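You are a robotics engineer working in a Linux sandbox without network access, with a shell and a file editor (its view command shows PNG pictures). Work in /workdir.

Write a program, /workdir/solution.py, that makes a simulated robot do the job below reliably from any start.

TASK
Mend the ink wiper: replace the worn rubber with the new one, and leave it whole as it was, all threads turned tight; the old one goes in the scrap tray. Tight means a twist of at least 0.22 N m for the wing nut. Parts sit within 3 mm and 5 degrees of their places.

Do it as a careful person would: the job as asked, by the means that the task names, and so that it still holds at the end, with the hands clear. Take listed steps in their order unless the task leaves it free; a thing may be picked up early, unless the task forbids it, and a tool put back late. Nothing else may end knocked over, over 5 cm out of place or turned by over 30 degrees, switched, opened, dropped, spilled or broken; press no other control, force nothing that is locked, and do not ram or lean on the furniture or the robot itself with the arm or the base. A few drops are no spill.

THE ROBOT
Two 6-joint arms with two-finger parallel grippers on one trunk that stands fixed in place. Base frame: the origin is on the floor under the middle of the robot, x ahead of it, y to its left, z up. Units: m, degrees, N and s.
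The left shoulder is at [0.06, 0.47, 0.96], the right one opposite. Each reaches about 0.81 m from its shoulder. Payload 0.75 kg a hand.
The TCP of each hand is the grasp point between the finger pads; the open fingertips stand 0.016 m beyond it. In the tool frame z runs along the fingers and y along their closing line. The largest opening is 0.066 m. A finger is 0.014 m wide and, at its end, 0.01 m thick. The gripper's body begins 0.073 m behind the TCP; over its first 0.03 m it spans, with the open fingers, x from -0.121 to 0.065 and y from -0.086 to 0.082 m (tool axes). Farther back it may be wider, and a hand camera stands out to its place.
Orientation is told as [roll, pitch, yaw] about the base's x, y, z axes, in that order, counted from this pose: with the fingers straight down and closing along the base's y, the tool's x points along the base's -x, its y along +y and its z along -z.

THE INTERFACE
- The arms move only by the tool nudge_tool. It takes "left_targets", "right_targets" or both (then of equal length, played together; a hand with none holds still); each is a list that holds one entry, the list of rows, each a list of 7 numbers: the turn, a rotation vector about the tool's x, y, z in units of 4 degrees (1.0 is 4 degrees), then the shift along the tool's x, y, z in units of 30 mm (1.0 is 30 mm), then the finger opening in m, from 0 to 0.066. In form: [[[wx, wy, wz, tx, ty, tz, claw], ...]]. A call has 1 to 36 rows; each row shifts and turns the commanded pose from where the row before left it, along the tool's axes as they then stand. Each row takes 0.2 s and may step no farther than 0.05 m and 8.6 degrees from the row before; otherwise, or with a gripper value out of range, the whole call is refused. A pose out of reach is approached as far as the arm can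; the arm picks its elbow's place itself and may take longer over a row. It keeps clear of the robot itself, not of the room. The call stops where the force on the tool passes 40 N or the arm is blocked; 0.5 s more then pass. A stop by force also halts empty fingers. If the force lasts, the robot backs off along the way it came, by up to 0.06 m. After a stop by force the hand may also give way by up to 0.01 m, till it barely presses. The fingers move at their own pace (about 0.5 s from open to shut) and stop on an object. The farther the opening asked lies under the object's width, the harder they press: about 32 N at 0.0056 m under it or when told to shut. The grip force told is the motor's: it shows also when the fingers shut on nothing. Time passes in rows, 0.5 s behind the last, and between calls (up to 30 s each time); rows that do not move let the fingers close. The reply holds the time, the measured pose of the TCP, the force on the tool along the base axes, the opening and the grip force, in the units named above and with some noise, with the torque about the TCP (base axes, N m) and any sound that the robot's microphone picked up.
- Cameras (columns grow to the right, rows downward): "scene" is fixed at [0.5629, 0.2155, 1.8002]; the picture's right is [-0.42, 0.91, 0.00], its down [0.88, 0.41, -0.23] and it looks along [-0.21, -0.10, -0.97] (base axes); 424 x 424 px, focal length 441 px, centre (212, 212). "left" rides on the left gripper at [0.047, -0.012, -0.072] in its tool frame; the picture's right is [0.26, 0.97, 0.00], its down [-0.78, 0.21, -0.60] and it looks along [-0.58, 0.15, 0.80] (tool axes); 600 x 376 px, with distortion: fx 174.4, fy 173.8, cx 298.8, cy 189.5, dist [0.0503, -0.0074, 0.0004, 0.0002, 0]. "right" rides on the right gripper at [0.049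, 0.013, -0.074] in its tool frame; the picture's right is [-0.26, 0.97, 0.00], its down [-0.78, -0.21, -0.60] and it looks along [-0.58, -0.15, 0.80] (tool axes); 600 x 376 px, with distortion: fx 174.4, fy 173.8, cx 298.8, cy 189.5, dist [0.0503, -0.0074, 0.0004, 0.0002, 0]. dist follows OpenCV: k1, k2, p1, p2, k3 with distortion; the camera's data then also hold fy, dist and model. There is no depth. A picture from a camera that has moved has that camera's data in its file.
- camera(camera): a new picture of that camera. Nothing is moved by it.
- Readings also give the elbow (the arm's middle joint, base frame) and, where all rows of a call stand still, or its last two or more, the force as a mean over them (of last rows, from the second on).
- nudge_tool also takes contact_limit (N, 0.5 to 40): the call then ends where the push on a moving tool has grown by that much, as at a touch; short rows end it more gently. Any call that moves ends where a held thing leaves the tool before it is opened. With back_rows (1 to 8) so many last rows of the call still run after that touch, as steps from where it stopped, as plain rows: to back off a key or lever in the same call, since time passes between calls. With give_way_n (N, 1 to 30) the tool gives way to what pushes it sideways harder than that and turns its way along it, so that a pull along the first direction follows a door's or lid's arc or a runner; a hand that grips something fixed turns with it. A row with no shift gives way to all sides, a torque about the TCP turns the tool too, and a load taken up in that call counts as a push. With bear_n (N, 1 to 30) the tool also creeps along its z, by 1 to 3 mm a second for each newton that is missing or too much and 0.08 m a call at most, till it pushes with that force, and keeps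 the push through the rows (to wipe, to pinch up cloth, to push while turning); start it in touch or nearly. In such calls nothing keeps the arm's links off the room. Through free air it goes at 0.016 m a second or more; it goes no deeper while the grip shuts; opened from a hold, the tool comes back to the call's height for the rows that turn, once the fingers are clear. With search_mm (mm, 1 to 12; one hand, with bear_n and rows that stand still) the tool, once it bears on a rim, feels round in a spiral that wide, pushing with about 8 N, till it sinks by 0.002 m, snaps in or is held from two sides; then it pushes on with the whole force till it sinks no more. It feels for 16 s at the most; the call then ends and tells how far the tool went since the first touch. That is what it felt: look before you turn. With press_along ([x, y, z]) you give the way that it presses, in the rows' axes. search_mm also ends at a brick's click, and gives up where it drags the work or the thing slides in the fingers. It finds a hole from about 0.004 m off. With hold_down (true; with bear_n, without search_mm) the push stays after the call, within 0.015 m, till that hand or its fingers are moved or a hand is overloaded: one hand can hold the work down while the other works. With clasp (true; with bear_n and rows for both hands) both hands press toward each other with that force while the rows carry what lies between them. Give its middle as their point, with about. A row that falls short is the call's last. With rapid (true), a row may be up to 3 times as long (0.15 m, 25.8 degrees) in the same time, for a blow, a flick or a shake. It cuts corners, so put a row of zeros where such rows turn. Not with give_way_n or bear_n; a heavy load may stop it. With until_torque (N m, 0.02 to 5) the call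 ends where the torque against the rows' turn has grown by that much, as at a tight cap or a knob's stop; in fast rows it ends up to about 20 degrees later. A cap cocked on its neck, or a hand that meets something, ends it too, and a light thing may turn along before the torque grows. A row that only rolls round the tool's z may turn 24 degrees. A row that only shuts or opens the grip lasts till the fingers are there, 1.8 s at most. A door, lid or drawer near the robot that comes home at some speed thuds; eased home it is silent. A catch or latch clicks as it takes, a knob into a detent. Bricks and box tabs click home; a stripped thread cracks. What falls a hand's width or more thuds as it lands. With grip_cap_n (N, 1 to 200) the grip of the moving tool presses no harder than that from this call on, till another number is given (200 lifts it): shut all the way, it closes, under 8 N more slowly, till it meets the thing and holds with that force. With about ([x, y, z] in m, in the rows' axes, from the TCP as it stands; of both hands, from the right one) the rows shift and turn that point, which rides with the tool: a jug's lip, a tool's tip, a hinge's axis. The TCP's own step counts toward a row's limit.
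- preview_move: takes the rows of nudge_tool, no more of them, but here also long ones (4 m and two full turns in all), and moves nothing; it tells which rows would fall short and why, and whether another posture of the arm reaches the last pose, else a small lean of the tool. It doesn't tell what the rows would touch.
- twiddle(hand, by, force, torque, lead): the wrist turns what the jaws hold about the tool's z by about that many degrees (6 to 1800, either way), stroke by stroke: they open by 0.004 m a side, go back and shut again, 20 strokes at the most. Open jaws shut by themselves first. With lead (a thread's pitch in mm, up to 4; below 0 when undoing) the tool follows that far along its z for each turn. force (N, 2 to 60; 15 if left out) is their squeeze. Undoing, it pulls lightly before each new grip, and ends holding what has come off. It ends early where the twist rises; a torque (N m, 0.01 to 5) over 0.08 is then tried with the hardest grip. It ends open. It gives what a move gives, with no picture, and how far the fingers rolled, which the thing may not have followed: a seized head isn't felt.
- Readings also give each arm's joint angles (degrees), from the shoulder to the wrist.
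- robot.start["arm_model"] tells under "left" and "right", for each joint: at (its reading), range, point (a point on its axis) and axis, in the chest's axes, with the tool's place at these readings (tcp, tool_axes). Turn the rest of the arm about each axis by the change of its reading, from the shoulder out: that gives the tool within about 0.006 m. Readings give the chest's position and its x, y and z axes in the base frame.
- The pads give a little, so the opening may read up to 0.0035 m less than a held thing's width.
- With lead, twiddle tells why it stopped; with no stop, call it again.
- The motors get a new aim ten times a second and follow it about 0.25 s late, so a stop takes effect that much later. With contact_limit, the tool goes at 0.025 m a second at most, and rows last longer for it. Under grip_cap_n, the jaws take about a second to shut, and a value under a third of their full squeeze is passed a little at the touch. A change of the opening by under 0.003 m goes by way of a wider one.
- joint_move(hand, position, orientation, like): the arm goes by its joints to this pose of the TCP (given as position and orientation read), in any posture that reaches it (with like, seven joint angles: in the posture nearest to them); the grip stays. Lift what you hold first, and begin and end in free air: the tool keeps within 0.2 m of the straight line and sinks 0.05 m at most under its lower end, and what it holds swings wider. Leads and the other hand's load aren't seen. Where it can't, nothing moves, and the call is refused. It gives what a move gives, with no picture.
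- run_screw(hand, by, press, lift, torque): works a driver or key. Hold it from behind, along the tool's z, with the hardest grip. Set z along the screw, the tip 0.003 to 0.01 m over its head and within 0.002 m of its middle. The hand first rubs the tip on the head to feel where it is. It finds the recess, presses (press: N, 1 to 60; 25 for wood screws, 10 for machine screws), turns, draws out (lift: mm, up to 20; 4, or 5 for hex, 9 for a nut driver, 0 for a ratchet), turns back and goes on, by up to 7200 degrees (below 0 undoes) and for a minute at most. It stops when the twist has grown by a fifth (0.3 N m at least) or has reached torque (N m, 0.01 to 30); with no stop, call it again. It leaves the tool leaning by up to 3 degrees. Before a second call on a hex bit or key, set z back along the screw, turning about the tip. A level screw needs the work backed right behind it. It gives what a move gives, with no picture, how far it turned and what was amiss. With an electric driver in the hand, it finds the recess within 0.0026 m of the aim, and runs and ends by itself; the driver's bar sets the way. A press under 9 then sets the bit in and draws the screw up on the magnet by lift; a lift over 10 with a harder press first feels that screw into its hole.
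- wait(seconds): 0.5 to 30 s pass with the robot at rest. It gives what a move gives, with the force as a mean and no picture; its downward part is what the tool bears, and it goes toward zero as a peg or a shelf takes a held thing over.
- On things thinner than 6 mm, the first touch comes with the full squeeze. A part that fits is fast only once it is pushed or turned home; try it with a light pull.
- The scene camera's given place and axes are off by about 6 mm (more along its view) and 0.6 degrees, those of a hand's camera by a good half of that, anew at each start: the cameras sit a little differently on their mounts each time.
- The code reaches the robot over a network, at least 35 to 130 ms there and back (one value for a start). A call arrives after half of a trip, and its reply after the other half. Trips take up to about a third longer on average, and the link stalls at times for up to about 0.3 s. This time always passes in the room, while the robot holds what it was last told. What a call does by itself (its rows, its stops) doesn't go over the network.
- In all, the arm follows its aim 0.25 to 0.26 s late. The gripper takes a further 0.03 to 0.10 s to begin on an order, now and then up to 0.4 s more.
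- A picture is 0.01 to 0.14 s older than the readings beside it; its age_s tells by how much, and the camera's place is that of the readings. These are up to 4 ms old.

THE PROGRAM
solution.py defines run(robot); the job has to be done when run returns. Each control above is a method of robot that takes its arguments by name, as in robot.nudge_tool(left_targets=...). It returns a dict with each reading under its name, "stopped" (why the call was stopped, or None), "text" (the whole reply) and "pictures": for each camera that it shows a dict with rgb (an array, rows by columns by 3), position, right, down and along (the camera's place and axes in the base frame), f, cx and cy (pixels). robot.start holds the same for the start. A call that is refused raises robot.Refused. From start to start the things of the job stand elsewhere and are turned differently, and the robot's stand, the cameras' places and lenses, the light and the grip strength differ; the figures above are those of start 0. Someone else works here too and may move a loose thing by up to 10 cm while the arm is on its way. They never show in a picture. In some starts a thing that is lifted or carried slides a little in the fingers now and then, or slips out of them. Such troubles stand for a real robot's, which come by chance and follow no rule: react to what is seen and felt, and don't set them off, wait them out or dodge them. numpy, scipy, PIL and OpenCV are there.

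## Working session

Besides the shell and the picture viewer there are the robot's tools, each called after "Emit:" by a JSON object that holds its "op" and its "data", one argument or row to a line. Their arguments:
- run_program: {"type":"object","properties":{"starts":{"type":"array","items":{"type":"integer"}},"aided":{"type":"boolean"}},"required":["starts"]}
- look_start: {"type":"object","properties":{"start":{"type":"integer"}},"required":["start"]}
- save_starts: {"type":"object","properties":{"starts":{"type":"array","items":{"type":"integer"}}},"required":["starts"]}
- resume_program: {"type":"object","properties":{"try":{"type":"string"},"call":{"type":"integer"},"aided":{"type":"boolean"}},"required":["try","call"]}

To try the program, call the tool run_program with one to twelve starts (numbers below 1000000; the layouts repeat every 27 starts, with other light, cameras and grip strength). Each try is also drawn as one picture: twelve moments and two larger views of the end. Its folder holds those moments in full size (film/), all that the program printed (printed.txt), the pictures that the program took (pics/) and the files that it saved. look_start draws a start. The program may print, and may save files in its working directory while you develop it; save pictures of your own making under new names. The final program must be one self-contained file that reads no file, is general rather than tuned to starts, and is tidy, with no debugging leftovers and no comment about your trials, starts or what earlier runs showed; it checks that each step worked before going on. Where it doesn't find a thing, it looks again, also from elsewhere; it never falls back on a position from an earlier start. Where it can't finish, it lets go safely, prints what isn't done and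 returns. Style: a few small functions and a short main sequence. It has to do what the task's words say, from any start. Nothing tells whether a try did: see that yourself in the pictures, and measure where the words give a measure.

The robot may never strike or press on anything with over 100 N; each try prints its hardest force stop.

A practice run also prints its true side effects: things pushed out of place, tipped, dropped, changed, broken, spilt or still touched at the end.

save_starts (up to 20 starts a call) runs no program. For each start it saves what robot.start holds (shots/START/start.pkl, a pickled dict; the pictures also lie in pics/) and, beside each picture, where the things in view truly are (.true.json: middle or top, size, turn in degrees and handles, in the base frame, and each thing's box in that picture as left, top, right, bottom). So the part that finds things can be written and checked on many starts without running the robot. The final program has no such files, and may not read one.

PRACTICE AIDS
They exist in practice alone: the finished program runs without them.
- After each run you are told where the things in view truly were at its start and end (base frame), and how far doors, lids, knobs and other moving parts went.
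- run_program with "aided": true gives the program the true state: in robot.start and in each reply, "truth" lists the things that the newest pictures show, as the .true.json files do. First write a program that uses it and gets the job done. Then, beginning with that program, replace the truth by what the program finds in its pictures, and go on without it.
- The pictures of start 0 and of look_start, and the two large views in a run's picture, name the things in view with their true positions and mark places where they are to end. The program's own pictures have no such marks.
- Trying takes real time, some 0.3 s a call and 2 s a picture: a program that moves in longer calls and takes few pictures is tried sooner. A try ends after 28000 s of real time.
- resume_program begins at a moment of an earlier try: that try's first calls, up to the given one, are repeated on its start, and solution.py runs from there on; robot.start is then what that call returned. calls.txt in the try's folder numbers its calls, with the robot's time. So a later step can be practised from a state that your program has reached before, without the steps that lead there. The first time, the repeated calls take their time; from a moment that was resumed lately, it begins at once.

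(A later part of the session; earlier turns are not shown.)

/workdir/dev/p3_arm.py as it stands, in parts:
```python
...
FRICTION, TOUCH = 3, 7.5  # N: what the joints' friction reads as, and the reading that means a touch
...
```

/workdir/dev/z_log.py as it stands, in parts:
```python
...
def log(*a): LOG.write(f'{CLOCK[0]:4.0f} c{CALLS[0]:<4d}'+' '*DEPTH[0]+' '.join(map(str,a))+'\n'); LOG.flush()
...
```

Emit:
{"op": "run_program", "data": {
  "starts": [32,34,38,39,49,33,40,46],
  "aided": true
}}

```text
start 32: the program ran to its end; ended at 1830 s after 1606 calls; force stops 0; side effects: none; picture: runs/028_start32/film.png
truly, at the start (base frame, m): wiper handle middle [0.568, 0.133, 0.767], turned -88.0 degrees; new rubber middle [0.444, 0.167, 0.754], turned 103.0 degrees; clamp bar middle [0.545, 0.132, 0.772], turned -88.0 degrees; wing nut middle [0.543, 0.187, 0.785], turned -88.0 degrees; wing nut middle [0.547, 0.078, 0.785], turned -88.0 degrees; worn rubber middle [0.533, 0.132, 0.764], turned -88.0 degrees; tray top [0.515, -0.12, 0.754], turned -95.0 degrees; scrap tray middle [0.515, -0.12, 0.765], turned -95.0 degrees; spares board middle [0.487, 0.402, 0.759], turned -93.0 degrees; cord offcut middle [0.611, -0.282, 0.752]; jar lid middle [0.664, -0.326, 0.813], turned -90.0 degrees
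truly, at the end (base frame, m): wiper handle middle [0.557, 0.139, 0.767], turned -86.0 degrees; new rubber middle [0.522, 0.137, 0.764], turned -86.0 degrees; clamp bar middle [0.533, 0.138, 0.772], turned -86.0 degrees; wing nut middle [0.53, 0.193, 0.785], turned -138.0 degrees; wing nut middle [0.538, 0.083, 0.785], turned -159.0 degrees; worn rubber middle [0.509, -0.11, 0.758], turned -3.0 degrees; tray top [0.515, -0.12, 0.754], turned -95.0 degrees; spares board middle [0.476, 0.408, 0.759], turned -96.0 degrees; cardboard sheet middle [0.475, -0.44, 0.752], turned -90.0 degrees
Beginning again: dropped on purpose
Beginning again: dropped on purpose
Beginning again: dropped on purpose
The wiper is mended.

start 34: the program ran to its end; ended at 2246 s after 1666 calls; force stops 0; side effects: sq tray was pushed out of place; picture: runs/028_start34/film.png
truly, at the start (base frame, m): wiper handle middle [0.503, 0.075, 0.767], turned -103.0 degrees; new rubber middle [0.51, 0.34, 0.77], turned 22.0 degrees; clamp bar middle [0.48, 0.08, 0.772], turned -103.0 degrees; wing nut middle [0.492, 0.134, 0.785], turned -103.0 degrees; wing nut middle [0.467, 0.027, 0.785], turned -103.0 degrees; worn rubber middle [0.469, 0.083, 0.764], turned -103.0 degrees; tray top [0.59, -0.094, 0.754], turned -89.0 degrees; scrap tray middle [0.59, -0.094, 0.765], turned -89.0 degrees; spares board middle [0.549, 0.382, 0.759], turned -107.0 degrees; rubber band middle [0.609, -0.281, 0.751], turned -90.0 degrees
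truly, at the end (base frame, m): wiper handle middle [0.455, 0.128, 0.767], turned -90.0 degrees; new rubber middle [0.42, 0.128, 0.764], turned -90.0 degrees; clamp bar middle [0.431, 0.128, 0.772], turned -90.0 degrees; wing nut middle [0.432, 0.183, 0.785], turned 97.0 degrees; wing nut middle [0.431, 0.073, 0.785], turned 156.0 degrees; worn rubber middle [0.602, -0.195, 0.779], turned -163.0 degrees; tray top [0.62, -0.208, 0.754], turned -73.0 degrees; cardboard sheet middle [0.525, -0.44, 0.752], turned -90.0 degrees; spares board middle [0.549, 0.382, 0.759], turned -107.0 degrees
Beginning again: dropped on purpose
Beginning again: dropped on purpose
Beginning again: dropped on purpose
Beginning again: there is no way to move the worn rubber
Beginning again: there is no way to move the worn rubber
Beginning again: there is no way to move the worn rubber
Beginning again: there is no way to move the worn rubber
Beginning again: there is no way to move the worn rubber
Beginning again: there is no way to move the worn rubber
Beginning again: there is no way to move the worn rubber
Beginning again: the fingers did not close on the worn rubber
Beginning again: dropped on purpose
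Beginning again: the fingers met something over the worn rubber
Stopped: the work on the worn rubber keeps failing. Not done: throw_out worn rubber

start 38: the program ran to its end; ended at 909 s after 691 calls; force stops 0; side effects: none; picture: runs/028_start38/film.png
truly, at the start (base frame, m): wiper handle middle [0.521, 0.087, 0.767], turned -110.0 degrees; new rubber middle [0.478, 0.326, 0.762], turned -179.0 degrees; clamp bar middle [0.499, 0.095, 0.772], turned -110.0 degrees; wing nut middle [0.517, 0.146, 0.785], turned -110.0 degrees; wing nut middle [0.48, 0.043, 0.785], turned -110.0 degrees; worn rubber middle [0.488, 0.099, 0.764], turned -110.0 degrees; tray top [0.522, -0.165, 0.754], turned -77.0 degrees; scrap tray middle [0.522, -0.165, 0.765], turned -77.0 degrees; spares board middle [0.486, 0.349, 0.759], turned -104.0 degrees; rubber band middle [0.558, -0.331, 0.751], turned -90.0 degrees; cord offcut middle [0.611, -0.332, 0.752]
truly, at the end (base frame, m): wiper handle middle [0.41, 0.026, 0.767], turned -91.0 degrees; new rubber middle [0.478, 0.326, 0.762], turned -179.0 degrees; clamp bar middle [0.393, 0.074, 0.781], turned -108.0 degrees; wing nut middle [0.403, 0.204, 0.759], turned -2.0 degrees; wing nut middle [0.526, -0.258, 0.759], turned 3.0 degrees; worn rubber middle [0.375, 0.027, 0.764], turned -91.0 degrees; tray top [0.522, -0.165, 0.754], turned -77.0 degrees; cardboard sheet middle [0.475, -0.49, 0.752], turned -90.0 degrees; spares board middle [0.486, 0.349, 0.759], turned -104.0 degrees; masking tape wad middle [0.532, -0.465, 0.758], turned -115.0 degrees; bottle cap middle [0.654, -0.503, 0.89], turned -162.0 degrees; rubber band middle [0.586, -0.513, 0.752], turned -90.0 degrees; masking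 tape wad middle [0.594, -0.529, 0.759], turned -138.0 degrees; cardboard disc middle [0.583, -0.46, 0.751], turned -90.0 degrees; rubber band middle [0.58, -0.405, 0.754], turned -90.0 degrees; rubber band middle [0.582, -0.401, 0.752], turned -90.0 degrees
Beginning again: dropped on purpose
Beginning again: the clamp bar is not where it was
Beginning again: the clamp bar is not where it was
Beginning again: the clamp bar is not where it was
Beginning again: the clamp bar is not where it was
Beginning again: the clamp bar is not where it was
Beginning again: the clamp bar is not where it was
Beginning again: the clamp bar is not where it was
Beginning again: the clamp bar is not where it was
Beginning again: the clamp bar is not where it was
Stopped: the work on the clamp bar keeps failing. Not done: put_by clamp bar, remove worn rubber, fit new rubber, fit clamp bar, fasten wing nut, fasten wing nut, throw_out worn rubber

start 39: the program ran to its end; ended at 1555 s after 1315 calls; force stops 0; side effects: none; picture: runs/028_start39/film.png
truly, at the start (base frame, m): wiper handle middle [0.435, -0.047, 0.767], turned -43.0 degrees; new rubber middle [0.288, 0.116, 0.764], turned 91.0 degrees; clamp bar middle [0.42, -0.064, 0.772], turned -43.0 degrees; wing nut middle [0.379, -0.027, 0.785], turned -43.0 degrees; wing nut middle [0.46, -0.102, 0.785], turned -43.0 degrees; worn rubber middle [0.412, -0.073, 0.764], turned -43.0 degrees; tray top [0.416, -0.328, 0.754], turned -81.0 degrees; spares board middle [0.369, 0.217, 0.759], turned -93.0 degrees; scrap tray middle [0.416, -0.328, 0.765], turned -81.0 degrees; foam offcut middle [0.635, 0.194, 0.752]; flowered cloth middle [0.643, 0.261, 0.753]; cord offcut middle [0.511, -0.482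, 0.752]; jar lid middle [0.564, -0.526, 0.813], turned -90.0 degrees
truly, at the end (base frame, m): wiper handle middle [0.432, -0.048, 0.767], turned -49.0 degrees; new rubber middle [0.405, -0.071, 0.764], turned -49.0 degrees; clamp bar middle [0.414, -0.063, 0.772], turned -49.0 degrees; wing nut middle [0.378, -0.022, 0.785], turned -100.0 degrees; wing nut middle [0.45, -0.105, 0.785], turned -114.0 degrees; worn rubber middle [0.412, -0.327, 0.758], turned -168.0 degrees; tray top [0.418, -0.322, 0.754], turned -80.0 degrees; cardboard sheet middle [0.375, -0.64, 0.752], turned -90.0 degrees; masking tape wad middle [0.432, -0.615, 0.758], turned -115.0 degrees; rubber band middle [0.458, -0.481, 0.751], turned -90.0 degrees; bottle cap middle [0.554, -0.653, 0.89], turned -162.0 degrees; rubber band middle [0.48, -0.555, 0.754], turned -90.0 degrees; rubber band middle [0.482, -0.551, 0.752], turned -90.0 degrees; rubber band middle [0.489, -0.55, 0.755], turned -90.0 degrees; rubber band middle [0.488, -0.549, 0.751], turned -90.0 degrees; cardboard disc middle [0.483, -0.61, 0.751], turned -90.0 degrees
Beginning again: dropped on purpose
Beginning again: dropped on purpose
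Beginning again: the right arm was stopped: stopped in row 12 (right hand): the held thing left the tool; the commanded pose is now the measured one
Beginning again: dropped on purpose
The wiper is mended.

start 49: the program ran to its end; ended at 1222 s after 974 calls; force stops 0; side effects: sq tray was pushed out of place; picture: runs/028_start49/film.png
truly, at the start (base frame, m): wiper handle middle [0.464, 0.04, 0.767], turned -71.0 degrees; new rubber middle [0.511, 0.267, 0.765], turned 92.0 degrees; clamp bar middle [0.442, 0.033, 0.772], turned -71.0 degrees; wing nut middle [0.425, 0.085, 0.785], turned -71.0 degrees; wing nut middle [0.46, -0.019, 0.785], turned -71.0 degrees; worn rubber middle [0.431, 0.029, 0.764], turned -71.0 degrees; tray top [0.476, -0.223, 0.754], turned -115.0 degrees; spares board middle [0.441, 0.28, 0.759], turned -98.0 degrees; scrap tray middle [0.476, -0.223, 0.765], turned -115.0 degrees; rubber band middle [0.508, -0.381, 0.751], turned -90.0 degrees; cloth scrap middle [0.576, 0.458, 0.751]; foam offcut middle [0.685, 0.294, 0.752]; flowered cloth middle [0.693, 0.361, 0.753]; cord offcut middle [0.561, -0.382, 0.752]
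truly, at the end (base frame, m): wiper handle middle [0.397, 0.026, 0.767], turned -65.0 degrees; new rubber middle [0.511, 0.267, 0.765], turned 92.0 degrees; clamp bar middle [0.435, 0.453, 0.754], turned -13.0 degrees; wing nut middle [0.413, 0.256, 0.767], turned -4.0 degrees; wing nut middle [0.381, -0.304, 0.759], turned 0.0 degrees; worn rubber middle [0.517, -0.104, 0.754], turned -15.0 degrees; tray top [0.54, -0.192, 0.754], turned -105.0 degrees; cardboard sheet middle [0.425, -0.54, 0.752], turned -90.0 degrees; masking tape wad middle [0.482, -0.515, 0.758], turned -115.0 degrees; bottle cap middle [0.604, -0.553, 0.89], turned -162.0 degrees; cardboard disc middle [0.533, -0.51, 0.751], turned -90.0 degrees; rubber band middle [0.53, -0.455, 0.754], turned -90.0 degrees; rubber band middle [0.536, -0.563, 0.752], turned -90.0 degrees; rubber band middle [0.532, -0.451, 0.752], turned -90.0 degrees; rubber band middle [0.539, -0.45, 0.755], turned -90.0 degrees; rubber band middle [0.508, -0.381, 0.751], turned -90.0 degrees
Beginning again: dropped on purpose
Beginning again: dropped on purpose
Beginning again: dropped on purpose
Beginning again: dropped on purpose
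Beginning again: the fingers did not close on the worn rubber
Beginning again: the fingers did not close on the worn rubber
Beginning again: the fingers met something over the worn rubber
Beginning again: there is no way to move the worn rubber
Beginning again: the wing nut does not get to its place
Beginning again: the fingers did not close on the worn rubber
Beginning again: the scrap tray is not where it was
Stopped: the work on the worn rubber keeps failing. Not done: remove worn rubber, fit new rubber, fit clamp bar, fasten wing nut, fasten wing nut, throw_out worn rubber
While withdrawing: there is no way to move the worn rubber

start 33: the program ran to its end; ended at 2474 s after 1983 calls; force stops 0; side effects: none; picture: runs/028_start33/film.png
truly, at the start (base frame, m): wiper handle middle [0.454, 0.028, 0.767], turned -86.0 degrees; new rubber middle [0.458, 0.262, 0.762], turned 143.0 degrees; clamp bar middle [0.431, 0.027, 0.772], turned -86.0 degrees; wing nut middle [0.427, 0.082, 0.785], turned -86.0 degrees; wing nut middle [0.434, -0.028, 0.785], turned -86.0 degrees; worn rubber middle [0.419, 0.026, 0.764], turned -86.0 degrees; tray top [0.41, -0.228, 0.754], turned -113.0 degrees; scrap tray middle [0.41, -0.228, 0.765], turned -113.0 degrees; spares board middle [0.378, 0.281, 0.759], turned -73.0 degrees; rubber band middle [0.459, -0.381, 0.751], turned -90.0 degrees; cord offcut middle [0.511, -0.382, 0.752]; jar lid middle [0.564, -0.426, 0.813], turned -90.0 degrees; pigment jar middle [0.564, -0.426, 0.784], turned -90.0 degrees; rubber band middle [0.489, -0.45, 0.755], turned -90.0 degrees; rubber band middle [0.488, -0.449, 0.751], turned -90.0 degrees; rubber band middle [0.482, -0.451, 0.752], turned -90.0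 degrees
truly, at the end (base frame, m): wiper handle middle [0.456, 0.028, 0.767], turned -90.0 degrees; new rubber middle [0.421, 0.027, 0.764], turned -90.0 degrees; clamp bar middle [0.432, 0.028, 0.772], turned 90.0 degrees; wing nut middle [0.432, 0.083, 0.785], turned 12.0 degrees; wing nut middle [0.432, -0.027, 0.785], turned -75.0 degrees; worn rubber middle [0.404, -0.234, 0.758], turned -22.0 degrees; tray top [0.41, -0.228, 0.754], turned -113.0 degrees; cardboard sheet middle [0.375, -0.54, 0.752], turned -90.0 degrees; masking tape wad middle [0.432, -0.515, 0.758], turned -115.0 degrees; bottle cap middle [0.554, -0.553, 0.89], turned -162.0 degrees; cardboard disc middle [0.483, -0.51, 0.751], turned -90.0 degrees; rubber band middle [0.486, -0.563, 0.752], turned -90.0 degrees; masking tape wad middle [0.494, -0.579, 0.759], turned -138.0 degrees; rubber band middle [0.482, -0.451, 0.752], turned -90.0 degrees; rubber band middle [0.495, -0.567, 0.751], turned -90.0 degrees; rubber band middle [0.489, -0.45, 0.755], turned -90.0 degrees
Beginning again: dropped on purpose
Beginning again: dropped on purpose
Beginning again: dropped on purpose
Beginning again: dropped on purpose
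Beginning again: dropped on purpose
Beginning again: dropped on purpose
Beginning again: a wing nut does not run down its thread
The wiper is mended.

start 40: the program ran to its end; ended at 1251 s after 1050 calls; force stops 0; side effects: none; picture: runs/028_start40/film.png
truly, at the start (base frame, m): wiper handle middle [0.461, 0.078, 0.767], turned -77.0 degrees; new rubber middle [0.542, 0.386, 0.762], turned -16.0 degrees; clamp bar middle [0.438, 0.073, 0.772], turned -77.0 degrees; wing nut middle [0.425, 0.126, 0.785], turned -77.0 degrees; wing nut middle [0.451, 0.019, 0.785], turned -77.0 degrees; worn rubber middle [0.427, 0.07, 0.764], turned -77.0 degrees; tray top [0.54, -0.128, 0.754], turned -105.0 degrees; spares board middle [0.473, 0.368, 0.759], turned -101.0 degrees; foam offcut middle [0.735, 0.394, 0.752]; scrap tray middle [0.54, -0.128, 0.765], turned -105.0 degrees; flowered cloth middle [0.743, 0.461, 0.753]; cloth scrap middle [0.626, 0.558, 0.751]
truly, at the end (base frame, m): wiper handle middle [0.469, 0.016, 0.767], turned -113.0 degrees; new rubber middle [0.606, -0.051, 0.772], turned -150.0 degrees; clamp bar middle [0.498, 0.202, 0.754], turned -150.0 degrees; wing nut middle [0.412, 0.216, 0.759], turned 3.0 degrees; wing nut middle [0.409, -0.22, 0.759], turned 3.0 degrees; worn rubber middle [0.571, -0.147, 0.758], turned 164.0 degrees; tray top [0.568, -0.152, 0.754], turned -108.0 degrees; cardboard sheet middle [0.475, -0.44, 0.752], turned -90.0 degrees; spares board middle [0.473, 0.368, 0.759], turned -101.0 degrees; masking tape wad middle [0.532, -0.415, 0.758], turned -115.0 degrees; bottle cap middle [0.654, -0.453, 0.89], turned -162.0 degrees; rubber band middle [0.586, -0.463, 0.752], turned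 -90.0 degrees; masking tape wad middle [0.594, -0.479, 0.759], turned -138.0 degrees; rubber band middle [0.595, -0.467, 0.751], turned -90.0 degrees; cardboard disc middle [0.583, -0.41, 0.751], turned -90.0 degrees
Beginning again: dropped on purpose
Beginning again: dropped on purpose
Beginning again: dropped on purpose
Beginning again: dropped on purpose
Beginning again: dropped on purpose
Beginning again: dropped on purpose
Beginning again: the fingers met something over the new rubber
Beginning again: the fingers did not close on the new rubber
Beginning again: the wiper is not where it was
Beginning again: the wiper is not where it was
Beginning again: the new rubber met something on its way down
Beginning again: the wiper is not where it was
Beginning again: the new rubber met something on its way down
Beginning again: the wiper is not where it was
Stopped: the work on the new rubber keeps failing. Not done: fit new rubber, fit clamp bar, fasten wing nut, fasten wing nut, throw_out worn rubber
While withdrawing: the new rubber met something on its way down

start 46: the program ran to its end; ended at 1530 s after 871 calls; force stops 0; side effects: none; picture: runs/028_start46/film.png
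truly, at the start (base frame, m): wiper handle middle [0.455, 0.078, 0.767], turned -130.0 degrees; new rubber middle [0.399, 0.392, 0.769], turned 158.0 degrees; clamp bar middle [0.437, 0.093, 0.772], turned -130.0 degrees; wing nut middle [0.472, 0.136, 0.785], turned -130.0 degrees; wing nut middle [0.402, 0.051, 0.785], turned -130.0 degrees; worn rubber middle [0.428, 0.101, 0.764], turned -130.0 degrees; tray top [0.399, -0.182, 0.754], turned -79.0 degrees; scrap tray middle [0.399, -0.182, 0.765], turned -79.0 degrees; spares board middle [0.389, 0.344, 0.759], turned -82.0 degrees; rubber band middle [0.458, -0.331, 0.751], turned -90.0 degrees; jar lid middle [0.564, -0.376, 0.813], turned -90.0 degrees; pigment jar middle [0.564, -0.376, 0.784], turned -90.0 degrees; rubber band middle [0.489, -0.4, 0.755], turned -90.0 degrees; rubber band middle [0.488, -0.399, 0.751], turned -90.0 degrees; rubber band middle [0.482, -0.401, 0.752], turned -90.0 degrees; rubber band middle [0.48, -0.405, 0.754], turned -90.0 degrees
truly, at the end (base frame, m): wiper handle middle [0.449, 0.076, 0.767], turned -131.0 degrees; new rubber middle [0.399, 0.392, 0.769], turned 158.0 degrees; clamp bar middle [0.394, 0.525, 0.754], turned -177.0 degrees; wing nut middle [0.546, 0.222, 0.759], turned 139.0 degrees; wing nut middle [0.301, 0.146, 0.759], turned 93.0 degrees; worn rubber middle [0.423, 0.099, 0.773], turned -131.0 degrees; tray top [0.399, -0.182, 0.754], turned -79.0 degrees; cardboard sheet middle [0.375, -0.49, 0.752], turned -90.0 degrees; masking tape wad middle [0.432, -0.465, 0.758], turned -115.0 degrees; bottle cap middle [0.554, -0.503, 0.89], turned -162.0 degrees; spares board middle [0.389, 0.344, 0.759], turned -82.0 degrees; rubber band middle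 [0.486, -0.513, 0.752], turned -90.0 degrees; masking tape wad middle [0.494, -0.529, 0.759], turned -138.0 degrees; cardboard disc middle [0.483, -0.46, 0.751], turned -90.0 degrees; ink bottle middle [0.554, -0.503, 0.822], turned -162.0 degrees; rubber band middle [0.489, -0.4, 0.755], turned -90.0 degrees
Beginning again: dropped on purpose
Beginning again: dropped on purpose
Beginning again: the fingers met something over the worn rubber
Beginning again: the worn rubber is not where it was
Beginning again: the worn rubber does not get to its place
Beginning again: the worn rubber is not where it was
Beginning again: the worn rubber is not where it was
Beginning again: the worn rubber is not where it was
Beginning again: the worn rubber is not where it was
Beginning again: the worn rubber is not where it was
Beginning again: the worn rubber is not where it was
Stopped: the work on the worn rubber keeps failing. Not done: remove worn rubber, fit new rubber, fit clamp bar, fasten wing nut, fasten wing nut, throw_out worn rubber
```

```bash
cd /workdir; cat > dev/ch.sh <<'E'
#!/bin/bash
# usage: ch.sh run_start from-pattern lines
grep -E "CHAOS|TROUBLE|=====|locate (worn|new|clamp|scrap|failed)|update|missing|leg |closed|regard|STOP|check_seat|tight spots|TOUCH" /workdir/runs/$1/log.txt | awk '{$1=$1};1' | sed -E 's/ d\[[^]]*\]//; s/ +/ /g; s/\[ /[/g; s/ \]/]/g; s/\.([] ])/\1/g' | cut -d' ' -f2- | awk -v a=$2 -v b=$3 '{c=substr($1,2)+0} c>=a && c<=b' | cut -c1-${4:-170}
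E
chmod +x dev/ch.sh; grep -H CHAOS runs/028_*/log.txt | awk '{$1=$1};1' | cut -c10-140; dev/ch.sh 028_start38 470 600
```

```text
start32/log.txt: 534 c460 CHAOS drop clamp bar [ 0.8 -2.2 52.7 -2. 0.7 -0. ]
start32/log.txt: 915 c778 CHAOS drop new rubber [ 1.2 -8.8 48.6 0.4 -0. -0.2]
start32/log.txt:1022 c882 CHAOS drop new rubber [ -0.5 -14.4 48.8 -0.3 0.1 -0.1]
start33/log.txt: 569 c465 CHAOS drop clamp bar [ 52.3 64.6 69.5 0.2 -0.2 -43. ]
start33/log.txt: 637 c513 CHAOS drop worn rubber [ 0.6 -0.1 51.6 -0.2 -0.2 0.1]
start33/log.txt: 708 c567 CHAOS drop worn rubber [ 1.5 0.1 59.2 -1.5 0.2 0. ]
start33/log.txt: 774 c615 CHAOS drop worn rubber [ 2.1 -0.3 66.3 0. 0.2 0.1]
start33/log.txt: 914 c723 CHAOS drop new rubber [ -0.3 -26.9 51.2 0.7 -0.3 -0. ]
start33/log.txt: 970 c769 CHAOS drop new rubber [ -4.5 -24.1 48.5 12.5 -1.1 -1.2]
start34/log.txt: 622 c515 CHAOS drop clamp bar [-25.1 75.9 70.8 0.1 -0.7 32. ]
start34/log.txt: 704 c575 CHAOS drop worn rubber [ 72.8 78.6 79.9 0.6 -0.9 -48.1]
start34/log.txt: 790 c631 CHAOS drop worn rubber [141.4 147.6 83.4 -1.4 -0.5 -86.7]
start34/log.txt:2108 c1578 CHAOS drop worn rubber [315.6 163.5 78.2 0.7 -0.2 -73.5]
start38/log.txt: 512 c451 CHAOS drop clamp bar [-44.1 22.6 66.7 0.6 -0.2 -21.4]
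start39/log.txt: 444 c380 CHAOS drop clamp bar [ 0.2 0.6 49.9 1.4 0. 0.1]
start39/log.txt: 564 c485 CHAOS drop worn rubber [ 141.2 -139.3 88.1 0.6 -0.1 -125.6]
start39/log.txt: 771 c636 CHAOS drop new rubber [ 0.2 -18.3 50.3 -0.3 -0. -0.1]
start40/log.txt: 545 c479 CHAOS drop clamp bar [-1.5 -1. 57. 0.3 -0. -0.1]
start40/log.txt: 658 c574 CHAOS drop worn rubber [-2.1 0.1 57.1 0.7 0.3 0.1]
start40/log.txt: 722 c616 CHAOS drop worn rubber [ 67.9 153.6 89.6 0. -0.1 -82.3]
start40/log.txt: 789 c662 CHAOS drop worn rubber [145. 174.9 80.3 0.1 -1.3 93.6]
start40/log.txt: 904 c759 CHAOS drop new rubber [-113.2 -24.8 72.1 -0.7 0. 27.5]
start40/log.txt: 954 c803 CHAOS drop new rubber [-1.4 -9.8 48.9 -0.3 0.1 0.2]
start46/log.txt: 459 c391 CHAOS drop clamp bar [-54.1 -65.2 69.6 -0.1 -0.2 26.8]
start46/log.txt: 611 c518 CHAOS drop worn rubber [ 0.9 -0.7 53.1 -0.6 -0.3 0.3]
start49/log.txt: 549 c475 CHAOS drop clamp bar [ 0.3 0.2 54. 0.3 -0.3 -0.2]
start49/log.txt: 675 c581 CHAOS drop worn rubber [118.1 71.1 82.4 -0.8 -0.3 34.2]
start49/log.txt: 736 c632 CHAOS drop worn rubber [113.6 69.9 67.6 2.5 12.9 40.4]
start49/log.txt: 788 c673 CHAOS drop worn rubber [122. 72.2 79.3 2.4 11.3 46.2]
c473 missing clamp bar
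c477 missing clamp bar
c481 locate failed clamp bar s0.44 n87 k52
c481 TROUBLE the clamp bar is not where it was
c488 missing clamp bar
c490 missing clamp bar
c494 missing clamp bar
c498 missing clamp bar
c502 missing clamp bar
c506 locate failed clamp bar s0.39 n59 k52
c506 TROUBLE the clamp bar is not where it was
c513 missing clamp bar
c515 missing clamp bar
c519 missing clamp bar
c523 missing clamp bar
c527 missing clamp bar
c531 locate failed clamp bar s0.38 n75 k52
c531 TROUBLE the clamp bar is not where it was
c538 missing clamp bar
c540 missing clamp bar
c544 missing clamp bar
c548 missing clamp bar
c552 missing clamp bar
c556 locate failed clamp bar s0.41 n86 k52
c556 TROUBLE the clamp bar is not where it was
c563 missing clamp bar
c565 missing clamp bar
c569 missing clamp bar
c573 missing clamp bar
c577 missing clamp bar
c581 locate failed clamp bar s0.40 n60 k52
c581 TROUBLE the clamp bar is not where it was
c588 missing clamp bar
c590 missing clamp bar
c594 missing clamp bar
c598 missing clamp bar
```

```bash
cd /workdir/dev; wc -l p*.py; ls /workdir/runs | tail -20; df -h /workdir | tail -1
```

```text
   83 p1_base.py
  281 p2_vision.py
   57 p2b_fingers.py
   67 p2c_nut.py
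  281 p3_arm.py
  199 p4_bench.py
  146 p5_plan.py
  258 p6_job.py
  139 p7_nuts.py
  137 p8_main.py
   60 plansim.py
 1708 total
026_start26
026_start5
026_start7
026_start8
027_start29
027_start32
027_start34
027_start36
027_start38
027_start39
027_start45
027_start49
028_start32
028_start33
028_start34
028_start38
028_start39
028_start40
028_start46
028_start49
/dev/vda        252G  2.5G   79G   4% /
```

```bash
cd /workdir/dev; cat p1_base.py p2_vision.py
```

```text
"""Mend the ink wiper: nuts off, bar off, worn rubber to the tray, new rubber on, bar on, nuts tight."""
from collections import namedtuple
from itertools import product

import cv2
import numpy as np
from scipy.ndimage import map_coordinates
from scipy.spatial.transform import Rotation

# ---------------------------------------------------------------- frames


def frame(rot=np.eye(3), at=(0, 0, 0)):
    T = np.eye(4)
    T[:3, :3], T[:3, 3] = rot, at
    return T


def shift(x=0, y=0, z=0):
    return frame(at=(x, y, z))


def turn(axes, degrees):
    return frame(Rotation.from_euler(axes, degrees, degrees=True).as_matrix())


def twist(v):
    return frame(Rotation.from_rotvec(v[3:]).as_matrix(), v[:3])


def rotvec(T):
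    return Rotation.from_matrix(T[:3, :3]).as_rotvec()


def inv(T):
    return frame(T[:3, :3].T, -T[:3, :3].T @ T[:3, 3])


def apply(T, points):
    return np.asarray(points) @ T[:3, :3].T + T[:3, 3]


def unit(v):
    return v / np.maximum(np.linalg.norm(v, axis=-1, keepdims=True), 1e-12)


def heading(T):
    return np.degrees(np.arctan2(T[1, 0], T[0, 0]))


def gap(A, B):
    return np.linalg.norm(A[:3, 3] - B[:3, 3])


def angle(A, B):
    return np.degrees(np.linalg.norm(rotvec(inv(A) @ B)))


def wrap(degrees):
    return (degrees + 180) % 360 - 180


def flat(T, height):
    """The level pose at this height that lies under or over a pose."""
    return shift(*T[:2, 3], height) @ turn('z', heading(T))


def blend(A, B, part):
    return frame(A[:3, :3] @ Rotation.from_rotvec(part * rotvec(inv(A) @ B)).as_matrix(),
                 A[:3, 3] + part * (B[:3, 3] - A[:3, 3]))


DOWN = frame(np.diag([-1.0, 1.0, -1.0]))


class Trouble(Exception):
    """A step could not be done."""


class NoWay(Trouble):
    """There is no room or reach for a move."""


# ---------------------------------------------------------------- the parts, as boxes
# Each has x along its length, y toward the handle's grip, and its origin underneath, between the studs.

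Box = namedtuple('Box', 'low high stuff radius hole', defaults=(0.0, 0.0))
BENCH = 0.75
STUD, STUD_TOP = 0.055, 0.033
BED, THICK = 0.010, 0.008
SEATED, FREE, PITCH = 0.026, 0.032, 0.001  # a nut's height when tight and when off its thread
HANDLE = [Box((-.09, -.0135, 0), (.09, .031, BED), 'wood'),
          Box((-.09, .014, BED), (-.02, .031, .018), 'wood'),
          Box((.02, .014, BED), (.09, .031, .018), 'wood'),
          Box((-.09, .031, 0), (.09, .061, .028), 'wood', radius=.005),
          *(Box((x - .003, -.003, BED), (x + .003, .003, STUD_TOP), 'stud') for x in (-STUD, STUD))]
WORN = [Box((-.09, -.0365, 0), (.09, .0135, THICK), 'worn')]
NEW = [Box((-.09, -.0365, 0), (.09, .0135, THICK), 'new', hole=.0035)]
BAR = [Box((-.09, -.013, 0), (.09, .013, THICK), 'steel', hole=.0035)]
NUT = [Box((-.016, -.016, 0), (.016, .016, .02), 'nut')]
HELD_NUT = [Box((-.008, -.008, 0), (.008, .008, .01), 'nut'), Box((-.017, -.003, .004), (.017, .003, .021), 'nut')]
TRAY = [Box((-.115, -.055, 0), (.115, .055, .004), 'red'),
        *(Box((-.115, y - .002, 0), (.115, y + .002, .03), 'red') for y in (-.053, .053)),
        *(Box((x - .002, -.055, 0), (x + .002, .055, .03), 'red') for x in (-.113, .113))]
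BOARD = [Box((-.11, -.08, 0), (.11, .08, .008), 'bench'),
         *(Box((x - .0055, -.053, .008), (x + .0055, .053, .018), 'ridge') for x in (-.076, .076))]
RING = np.array([(np.cos(a), np.sin(a), 0) for a in np.arange(16) * np.pi / 8])
UNDRAWN = ('stud', 'nut')  # their boxes only hide what is behind them
# Rough colour of the top and of the sides.
COLOURS = {'bench': [(115, 112, 108)] * 2, 'wood': [(220, 155, 100), (120, 80, 45)],
           'worn': [(245, 150, 55), (140, 70, 20)], 'new': [(80, 165, 105), (40, 95, 58)],
           'steel': [(235, 230, 228), (115, 100, 90)], 'red': [(200, 80, 75), (130, 40, 40)],
           'ridge': [(240, 200, 150), (140, 100, 60)], 'stud': [(np.nan,) * 3] * 2, 'nut': [(200, np.nan, 40)] * 2}


def extent(box, degrees):
    """How wide and how high a box stands when it is tilted about its length."""
    return (np.abs(turn('x', degrees)[:3, :3]) @ np.subtract(box.high, box.low))[1:]


def placed(boxes, x=0, y=0, z=0):
    return [b._replace(low=np.add(b.low, (x, y, z)), high=np.add(b.high, (x, y, z))) for b in boxes]


# ---------------------------------------------------------------- pictures


class View:
    """A picture with its lens, and with the camera's place in the base frame."""

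    def __init__(self, picture):
        self.rgb = picture['rgb'].astype(np.float32)
        self.focal = np.array([picture['f'], picture.get('fy', picture['f'])])
        self.centre = np.array([picture['cx'], picture['cy']])
        self.dist = np.array(picture.get('dist', np.zeros(5)), float)
        axes = np.array([picture['right'], picture['down'], picture['along']]).T
        self.pose = frame(Rotation.from_matrix(axes).as_matrix(), picture['position'])
        self.clear = np.ones(self.rgb.shape[:2], np.float32)

    def pixels(self, points):
        """Where points of the base frame show."""
        p = apply(inv(self.pose), points)
        x, y = (p[..., i] / np.maximum(p[..., 2], 1e-3) for i in (0, 1))
        k1, k2, p1, p2, k3 = self.dist
        r = np.minimum(x * x + y * y, 6)
        g = 1 + r * (k1 + r * (k2 + r * k3))
        bent = [x * g + 2 * p1 * x * y + p2 * (r + 2 * x * x), y * g + p1 * (r + 2 * y * y) + 2 * p2 * x * y]
        return np.stack(bent, -1) * self.focal + self.centre

    def rays(self, pixels):
        lens = np.array([[self.focal[0], 0, self.centre[0]], [0, self.focal[1], self.centre[1]], [0, 0, 1]])
        flat = cv2.undistortPointsIter(np.asarray(pixels, float).reshape(-1, 1, 2), lens, self.dist,
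                                       None, None, (cv2.TERM_CRITERIA_COUNT, 12, 0)).reshape(-1, 2)
        return unit(np.c_[flat, np.ones(len(flat))] @ self.pose[:3, :3].T)

    def on_plane(self, pixels, plane):
        """Where these pixels lie on the x-y plane of a frame, in that frame."""
        eye, rays = apply(inv(plane), self.pose[:3, 3]), self.rays(pixels) @ plane[:3, :3]
        return eye - rays * (eye[2] / rays[:, 2:])

    def shows(self, pixels):
        return sample(self.clear, pixels) > .99


def sample(image, pixels):
    if image.ndim == 3:
        return np.stack([sample(image[..., c], pixels) for c in range(image.shape[2])], -1)
    return map_coordinates(image, [pixels[..., 1], pixels[..., 0]], order=1)


def cast(bodies, eye, rays):
    """The distance at which each ray meets a box of these (boxes, pose) pairs, and the colour there."""
    far = np.full(len(rays), np.inf)
    colour = np.tile(np.array(COLOURS['bench'][0], float), (len(rays), 1))
    for boxes, pose in bodies:
        start, ways = apply(inv(pose), eye), rays @ pose[:3, :3] + 1e-12
        for box in boxes:
            a = (np.add(box.low, .3 * box.radius) - start) / ways
            b = (np.subtract(box.high, .3 * box.radius) - start) / ways
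            entry = np.minimum(a, b)
            near = entry.max(1)
            hit = (near > 0) & (near < np.maximum(a, b).min(1)) & (near < far)
            far[hit] = near[hit]
            colour[hit] = np.array(COLOURS[box.stuff], float)[(entry.argmax(1)[hit] != 2).astype(int)]
            x, y, _ = (start + ways * near[:, None]).T
            colour[hit & (np.hypot(np.abs(x) - STUD, y) < box.hole)] = 40
    return far, colour


def box_edges(box, eye, spacing):
    """Points along the edges of a box that face the eye, each with its edge's direction."""
    corners = np.array([np.add(box.low, box.radius), np.subtract(box.high, box.radius)])
    faces = np.array([eye < corners[0], eye > corners[1]])
    for x in (-STUD, STUD) if box.hole else ():
        yield np.c_[RING * box.hole + (x, 0, box.high[2]), np.roll(RING, 4, 0)]
    for axis in range(3):
        i, j = (axis + 1) % 3, (axis + 2) % 3
        along = np.arange(corners[0, axis] + .002, corners[1, axis] - .0015, spacing / (1 if axis == 0 else 2))
        for a, b in ((0, 0), (0, 1), (1, 0), (1, 1)):
            seen = int(faces[a, i]) + int(faces[b, j])
            if seen == 0 or (seen == 2 and box.radius) or not len(along):
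                continue
            points, way, out = np.zeros((len(along), 3)), np.eye(3)[axis], np.zeros(3)
            points[:, axis], points[:, i], points[:, j] = along, corners[a, i], corners[b, j]
            out[i], out[j] = 2 * a - 1, 2 * b - 1
            side = unit(np.cross(way, points[0] - eye))
            yield np.c_[points + box.radius * side * np.sign(side @ out), np.tile(way, (len(along), 1))]


def across(view, points, ways):
    """The pixels of edge points, and the direction across each edge in the picture."""
    pixels = view.pixels(points)
    run = unit(view.pixels(points + 1e-4 * ways) - pixels)
    return pixels, np.c_[run[:, 1], -run[:, 0]]


def expected_edges(view, boxes, pose, others):
    """A body's visible edge points with their edges' directions, the change of colour across each, and its weight."""
    eye, bodies = view.pose[:3, 3], [(boxes, pose), *others]
    found = np.vstack([np.c_[e, np.full(len(e), box.radius)] for box in boxes if box.stuff not in UNDRAWN
                       for e in box_edges(box, apply(inv(pose), eye), .003)])
    points = apply(pose, found[:, :3])
    pixels, normals = across(view, points, found[:, 3:6] @ pose[:3, :3].T)
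    distance = np.linalg.norm(points - eye, axis=1)
    free = cast(bodies, eye, unit(points - eye))[0] > distance - .002 - found[:, 6]
    free &= view.shows(pixels - 3 * normals) & view.shows(pixels + 3 * normals)
    slack = (.5 * found[:, 6] * view.focal[0] / distance)[free, None]  # a rounded edge lies off its box's
    found, pixels, normals = found[free], pixels[free], normals[free]
    if not len(found):
        return found, normals, np.zeros((0, 3)), np.zeros(0)
    a, b, c, d = (cast(bodies, eye, view.rays(pixels + (k + np.sign(k) * slack) * normals))[1] for k in (-3, -1.2, 1.2, 3))
    keep = np.abs(c - b).sum(1) > 1
    alone = np.where(np.abs(a - b).sum(1) + np.abs(d - c).sum(1) < 1, 1, .4)
    return found[keep], normals[keep], (c - b)[keep], alone[keep]


def snap(view, pixels, normals, change, reach):
    """The offset from each pixel to the likeliest step of the expected kind, and whether there is one."""
    probe = change - .8 * change.mean(1, keepdims=True)
    probe /= (probe * change).sum(1, keepdims=True)
    steps = np.arange(-reach - 2, reach + 2.01, .5)
    profile = (sample(view.rgb, pixels[:, None] + normals[:, None] * steps[:, None]) * probe[:, None]).sum(2)
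    rise, steps = profile[:, 4:] - profile[:, :-4], steps[2:-2]
    peak = (rise[:, 1:-1] >= rise[:, :-2]) & (rise[:, 1:-1] > rise[:, 2:])
    score = np.where(peak, rise[:, 1:-1] * np.exp(-.5 * (steps[1:-1] / reach) ** 2), 0)
    n, k = np.arange(len(pixels)), score.argmax(1) + 1
    a, b, c = rise[n, k - 1], rise[n, k], rise[n, k + 1]
    offset = steps[k] + .25 * (a - c) / np.minimum(a - 2 * b + c, -1e-9)
    return offset, (score.max(1) > .12) & view.shows(pixels + normals * offset[:, None])


def settle(misses, scatter, weights, scale, x):
    """Robust least squares for a small twist x, kept near zero by its likely scatter."""
    for _ in range(4):
        miss = misses(x)
        slope = np.stack([(misses(x + d) - miss) / 1e-6 for d in 1e-6 * np.eye(len(x))], 1)
        w = weights / (1 + (miss / scale) ** 2) ** 2 / max(scale, 1) ** 2
        normal = slope.T @ (slope * w[:, None]) + np.diag(1 / np.square(scatter))
        x = x - np.linalg.solve(normal, slope.T @ (w * miss) + x / np.square(scatter))
    return x, misses(x), np.sqrt(np.diag(np.linalg.inv(normal)))


Fit = namedtuple('Fit', 'pose share count doubt')
# How far a body may be off its guess, along and about its axes; its height and tilt are known more or less well.
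UNSURE, FAIR, SURE = ((.01, .01, z, tilt, tilt, .1) for z, tilt in ((.01, .1), (.003, .015), (.0006, .003)))


def fit_edges(view, boxes, guess, others, scatter):
    """Refine a body's pose by its edges; share tells how many were met, of those along it and across it alike."""
    x = np.zeros(6)
    for reach in (8, 8, 6, 4, 3, 2, 2):
        edges, normals, change, alone = expected_edges(view, boxes, guess @ twist(x), others)
        points, lengthwise = edges[:, :3], edges[:, 3] == 1
        if len(points) < 12:
            return Fit(guess, 0, 0, np.ones(6))
        pixels = view.pixels(apply(guess @ twist(x), points))
        offset, met = snap(view, pixels, normals, change, reach)
        pixels += normals * offset[:, None]
        x, miss, doubt = settle(lambda v: ((view.pixels(apply(guess @ twist(v), points)) - pixels) * normals).sum(1),
                                scatter, met * alone, reach / 2.5, x)
    good = met & (np.abs(miss) < 1)
    shares = [np.average(good[kind], weights=alone[kind]) if kind.sum() > 5 else .3 for kind in (lengthwise, ~lengthwise)]
    return Fit(guess @ twist(x), np.mean(shares), int(good.sum()), doubt)


def plan(view, plane, half, grain):
    """The picture as seen from straight above a plane (rows along its y), and where it is known."""
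    x, y = np.meshgrid(*(np.arange(-h, h + grain / 2, grain) for h in np.broadcast_to(half, 2)))
    points = apply(plane, np.stack([x, y, 0 * x], -1))
    pixels = view.pixels(points)
    ahead = unit(points - view.pose[:3, 3]) @ view.pose[:3, 2] > .4
    return sample(view.rgb, pixels), view.shows(pixels) & ahead


def kinds(rgb, known, grain):
    """Masks of the colours that matter, judged against the grey of the bench."""
    level = rgb.mean(-1)
    dull = known & (np.ptp(rgb, axis=-1) < .3 * level) & (level > 30) & (level < 200)
    grey = np.median(rgb[dull], 0) if dull.sum() > 30 else np.full(3, 110.)
    r, g, b = np.moveaxis(rgb * grey.mean() / grey, -1, 0)
    warm = (r - b > .2 * r + 8) & (g - b > .28 * (r - b)) & (r > .9 * g)
    ground = cv2.morphologyEx(r, cv2.MORPH_OPEN, np.ones((int(.011 / grain) * 2 + 1,) * 2))
    masks = {'ridge': (r > 1.2 * ground + 8) & (r > 1.05 * b) & (g > .72 * r) & (g < 1.05 * r),
             'wood': warm, 'worn': warm * np.where(b < .38 * r, 1, .6), 'new': g - np.maximum(r, .9 * b) > .14 * g + 4,
             'red': (r - b > .25 * r + 8) & ~warm & (r > 1.3 * g),
             'steel': (level > min(1.35 * grey.mean(), 225)) & (np.abs(r - b) < .2 * r + 8) & (g < 1.1 * r)}
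    return {name: 1. * mask * known for name, mask in masks.items()}


def stencil(boxes, degrees, grain):
    """For each stuff, where a turned body shows it from above; 'rim' is a band around the body."""
    n = int(.125 / grain)
    x, y = np.meshgrid(*[np.arange(-n, n + 1) * grain] * 2)
    p = np.stack([x, y], -1) @ turn('z', degrees)[:2, :2]
    tops, rim = {}, np.zeros(x.shape, bool)
    for box in sorted(boxes, key=lambda b: b.high[2]):
        outside = np.maximum(box.low[:2] - p, p - box.high[:2]).max(-1)
        tops = {stuff: mask & (outside > 0) for stuff, mask in tops.items()}
        tops[box.stuff] = tops.get(box.stuff, False) | (outside <= 0)
        rim |= outside < .01
    return tops, rim & ~np.any(list(tops.values()), 0)


def search(view, boxes, plane, reach, swing, grain=.002):
    """Slide and turn a body's outline over a plane to where the colours match; the pose and the match."""
    boxes = [b for b in boxes if b.stuff not in (*UNDRAWN, 'bench')]
    height = max(b.high[2] for b in boxes) - .002
    rgb, known = plan(view, plane @ shift(z=height), np.add(reach, int(.125 / grain) * grain), grain)
    masks, best = kinds(rgb, known, grain), (-1, None)
    coloured = np.max([masks[b.stuff] for b in boxes if b.stuff != 'steel'] or [masks['steel']], 0) == 1
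    for degrees in np.arange(-swing, swing + 1, 4.0):
        tops, rim = stencil(boxes, degrees, grain)
        layers = [(masks[stuff] - known * (masks[stuff] + masks['new'] == 0), top) for stuff, top in tops.items()]
        layers.append((-1. * coloured, rim))
        score = sum(cv2.matchTemplate(a.astype(np.float32), b.astype(np.float32), cv2.TM_CCORR) for a, b in layers)
        row, column = np.unravel_index(score.argmax(), score.shape)
        x, y = (np.array([column, row]) - (np.array(score.shape[::-1]) - 1) / 2) * grain
        match = score.max() / sum(top.sum() for top in tops.values())
        if match > best[0]:
            best = match, plane @ shift(x, y) @ turn('z', degrees)
    return best[1], best[0]


def leaning(view, boxes, level):
    """Poses in which a strip that shows about at this level pose may stand on the bench and lean on something."""
    middle, eye = shift(*np.add(*boxes[0][:2]) / 2), view.pose[:3, 3]
    ray = (level @ middle)[:3, 3] - eye
    for tilt in (30, -30, 48, -48, 66, -66):
        height = BENCH + extent(boxes[0], tilt)[1] / 2
        plane = shift(*eye + ray * (height - eye[2]) / ray[2]) @ turn('xz', (tilt, heading(level))) @ inv(middle)
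        pose = search(view, boxes, plane, .03, 4)[0]
        yield right_way_round(view, pose) if boxes is NEW else pose


def right_way_round(view, pose):
    """Of the two ways that a rubber may lie in its outline, the one that has its holes on the dark spots."""
    level = cv2.GaussianBlur(view.rgb[..., 1], (0, 0), .7)
    patch = np.vstack([RING * r for r in (0, .002, .004, .006)])

    def darkness(way):
        around = [sample(level, view.pixels(apply(way, patch + (x, 0, THICK)))) + 1 for x in (-STUD, STUD)]
        return sum(1 - a.min() / np.median(a[-16:]) for a in around if a.min() > 1)

    return max(pose, pose @ shift(y=NEW[0].low[1] + NEW[0].high[1]) @ turn('z', 180), key=darkness)
```

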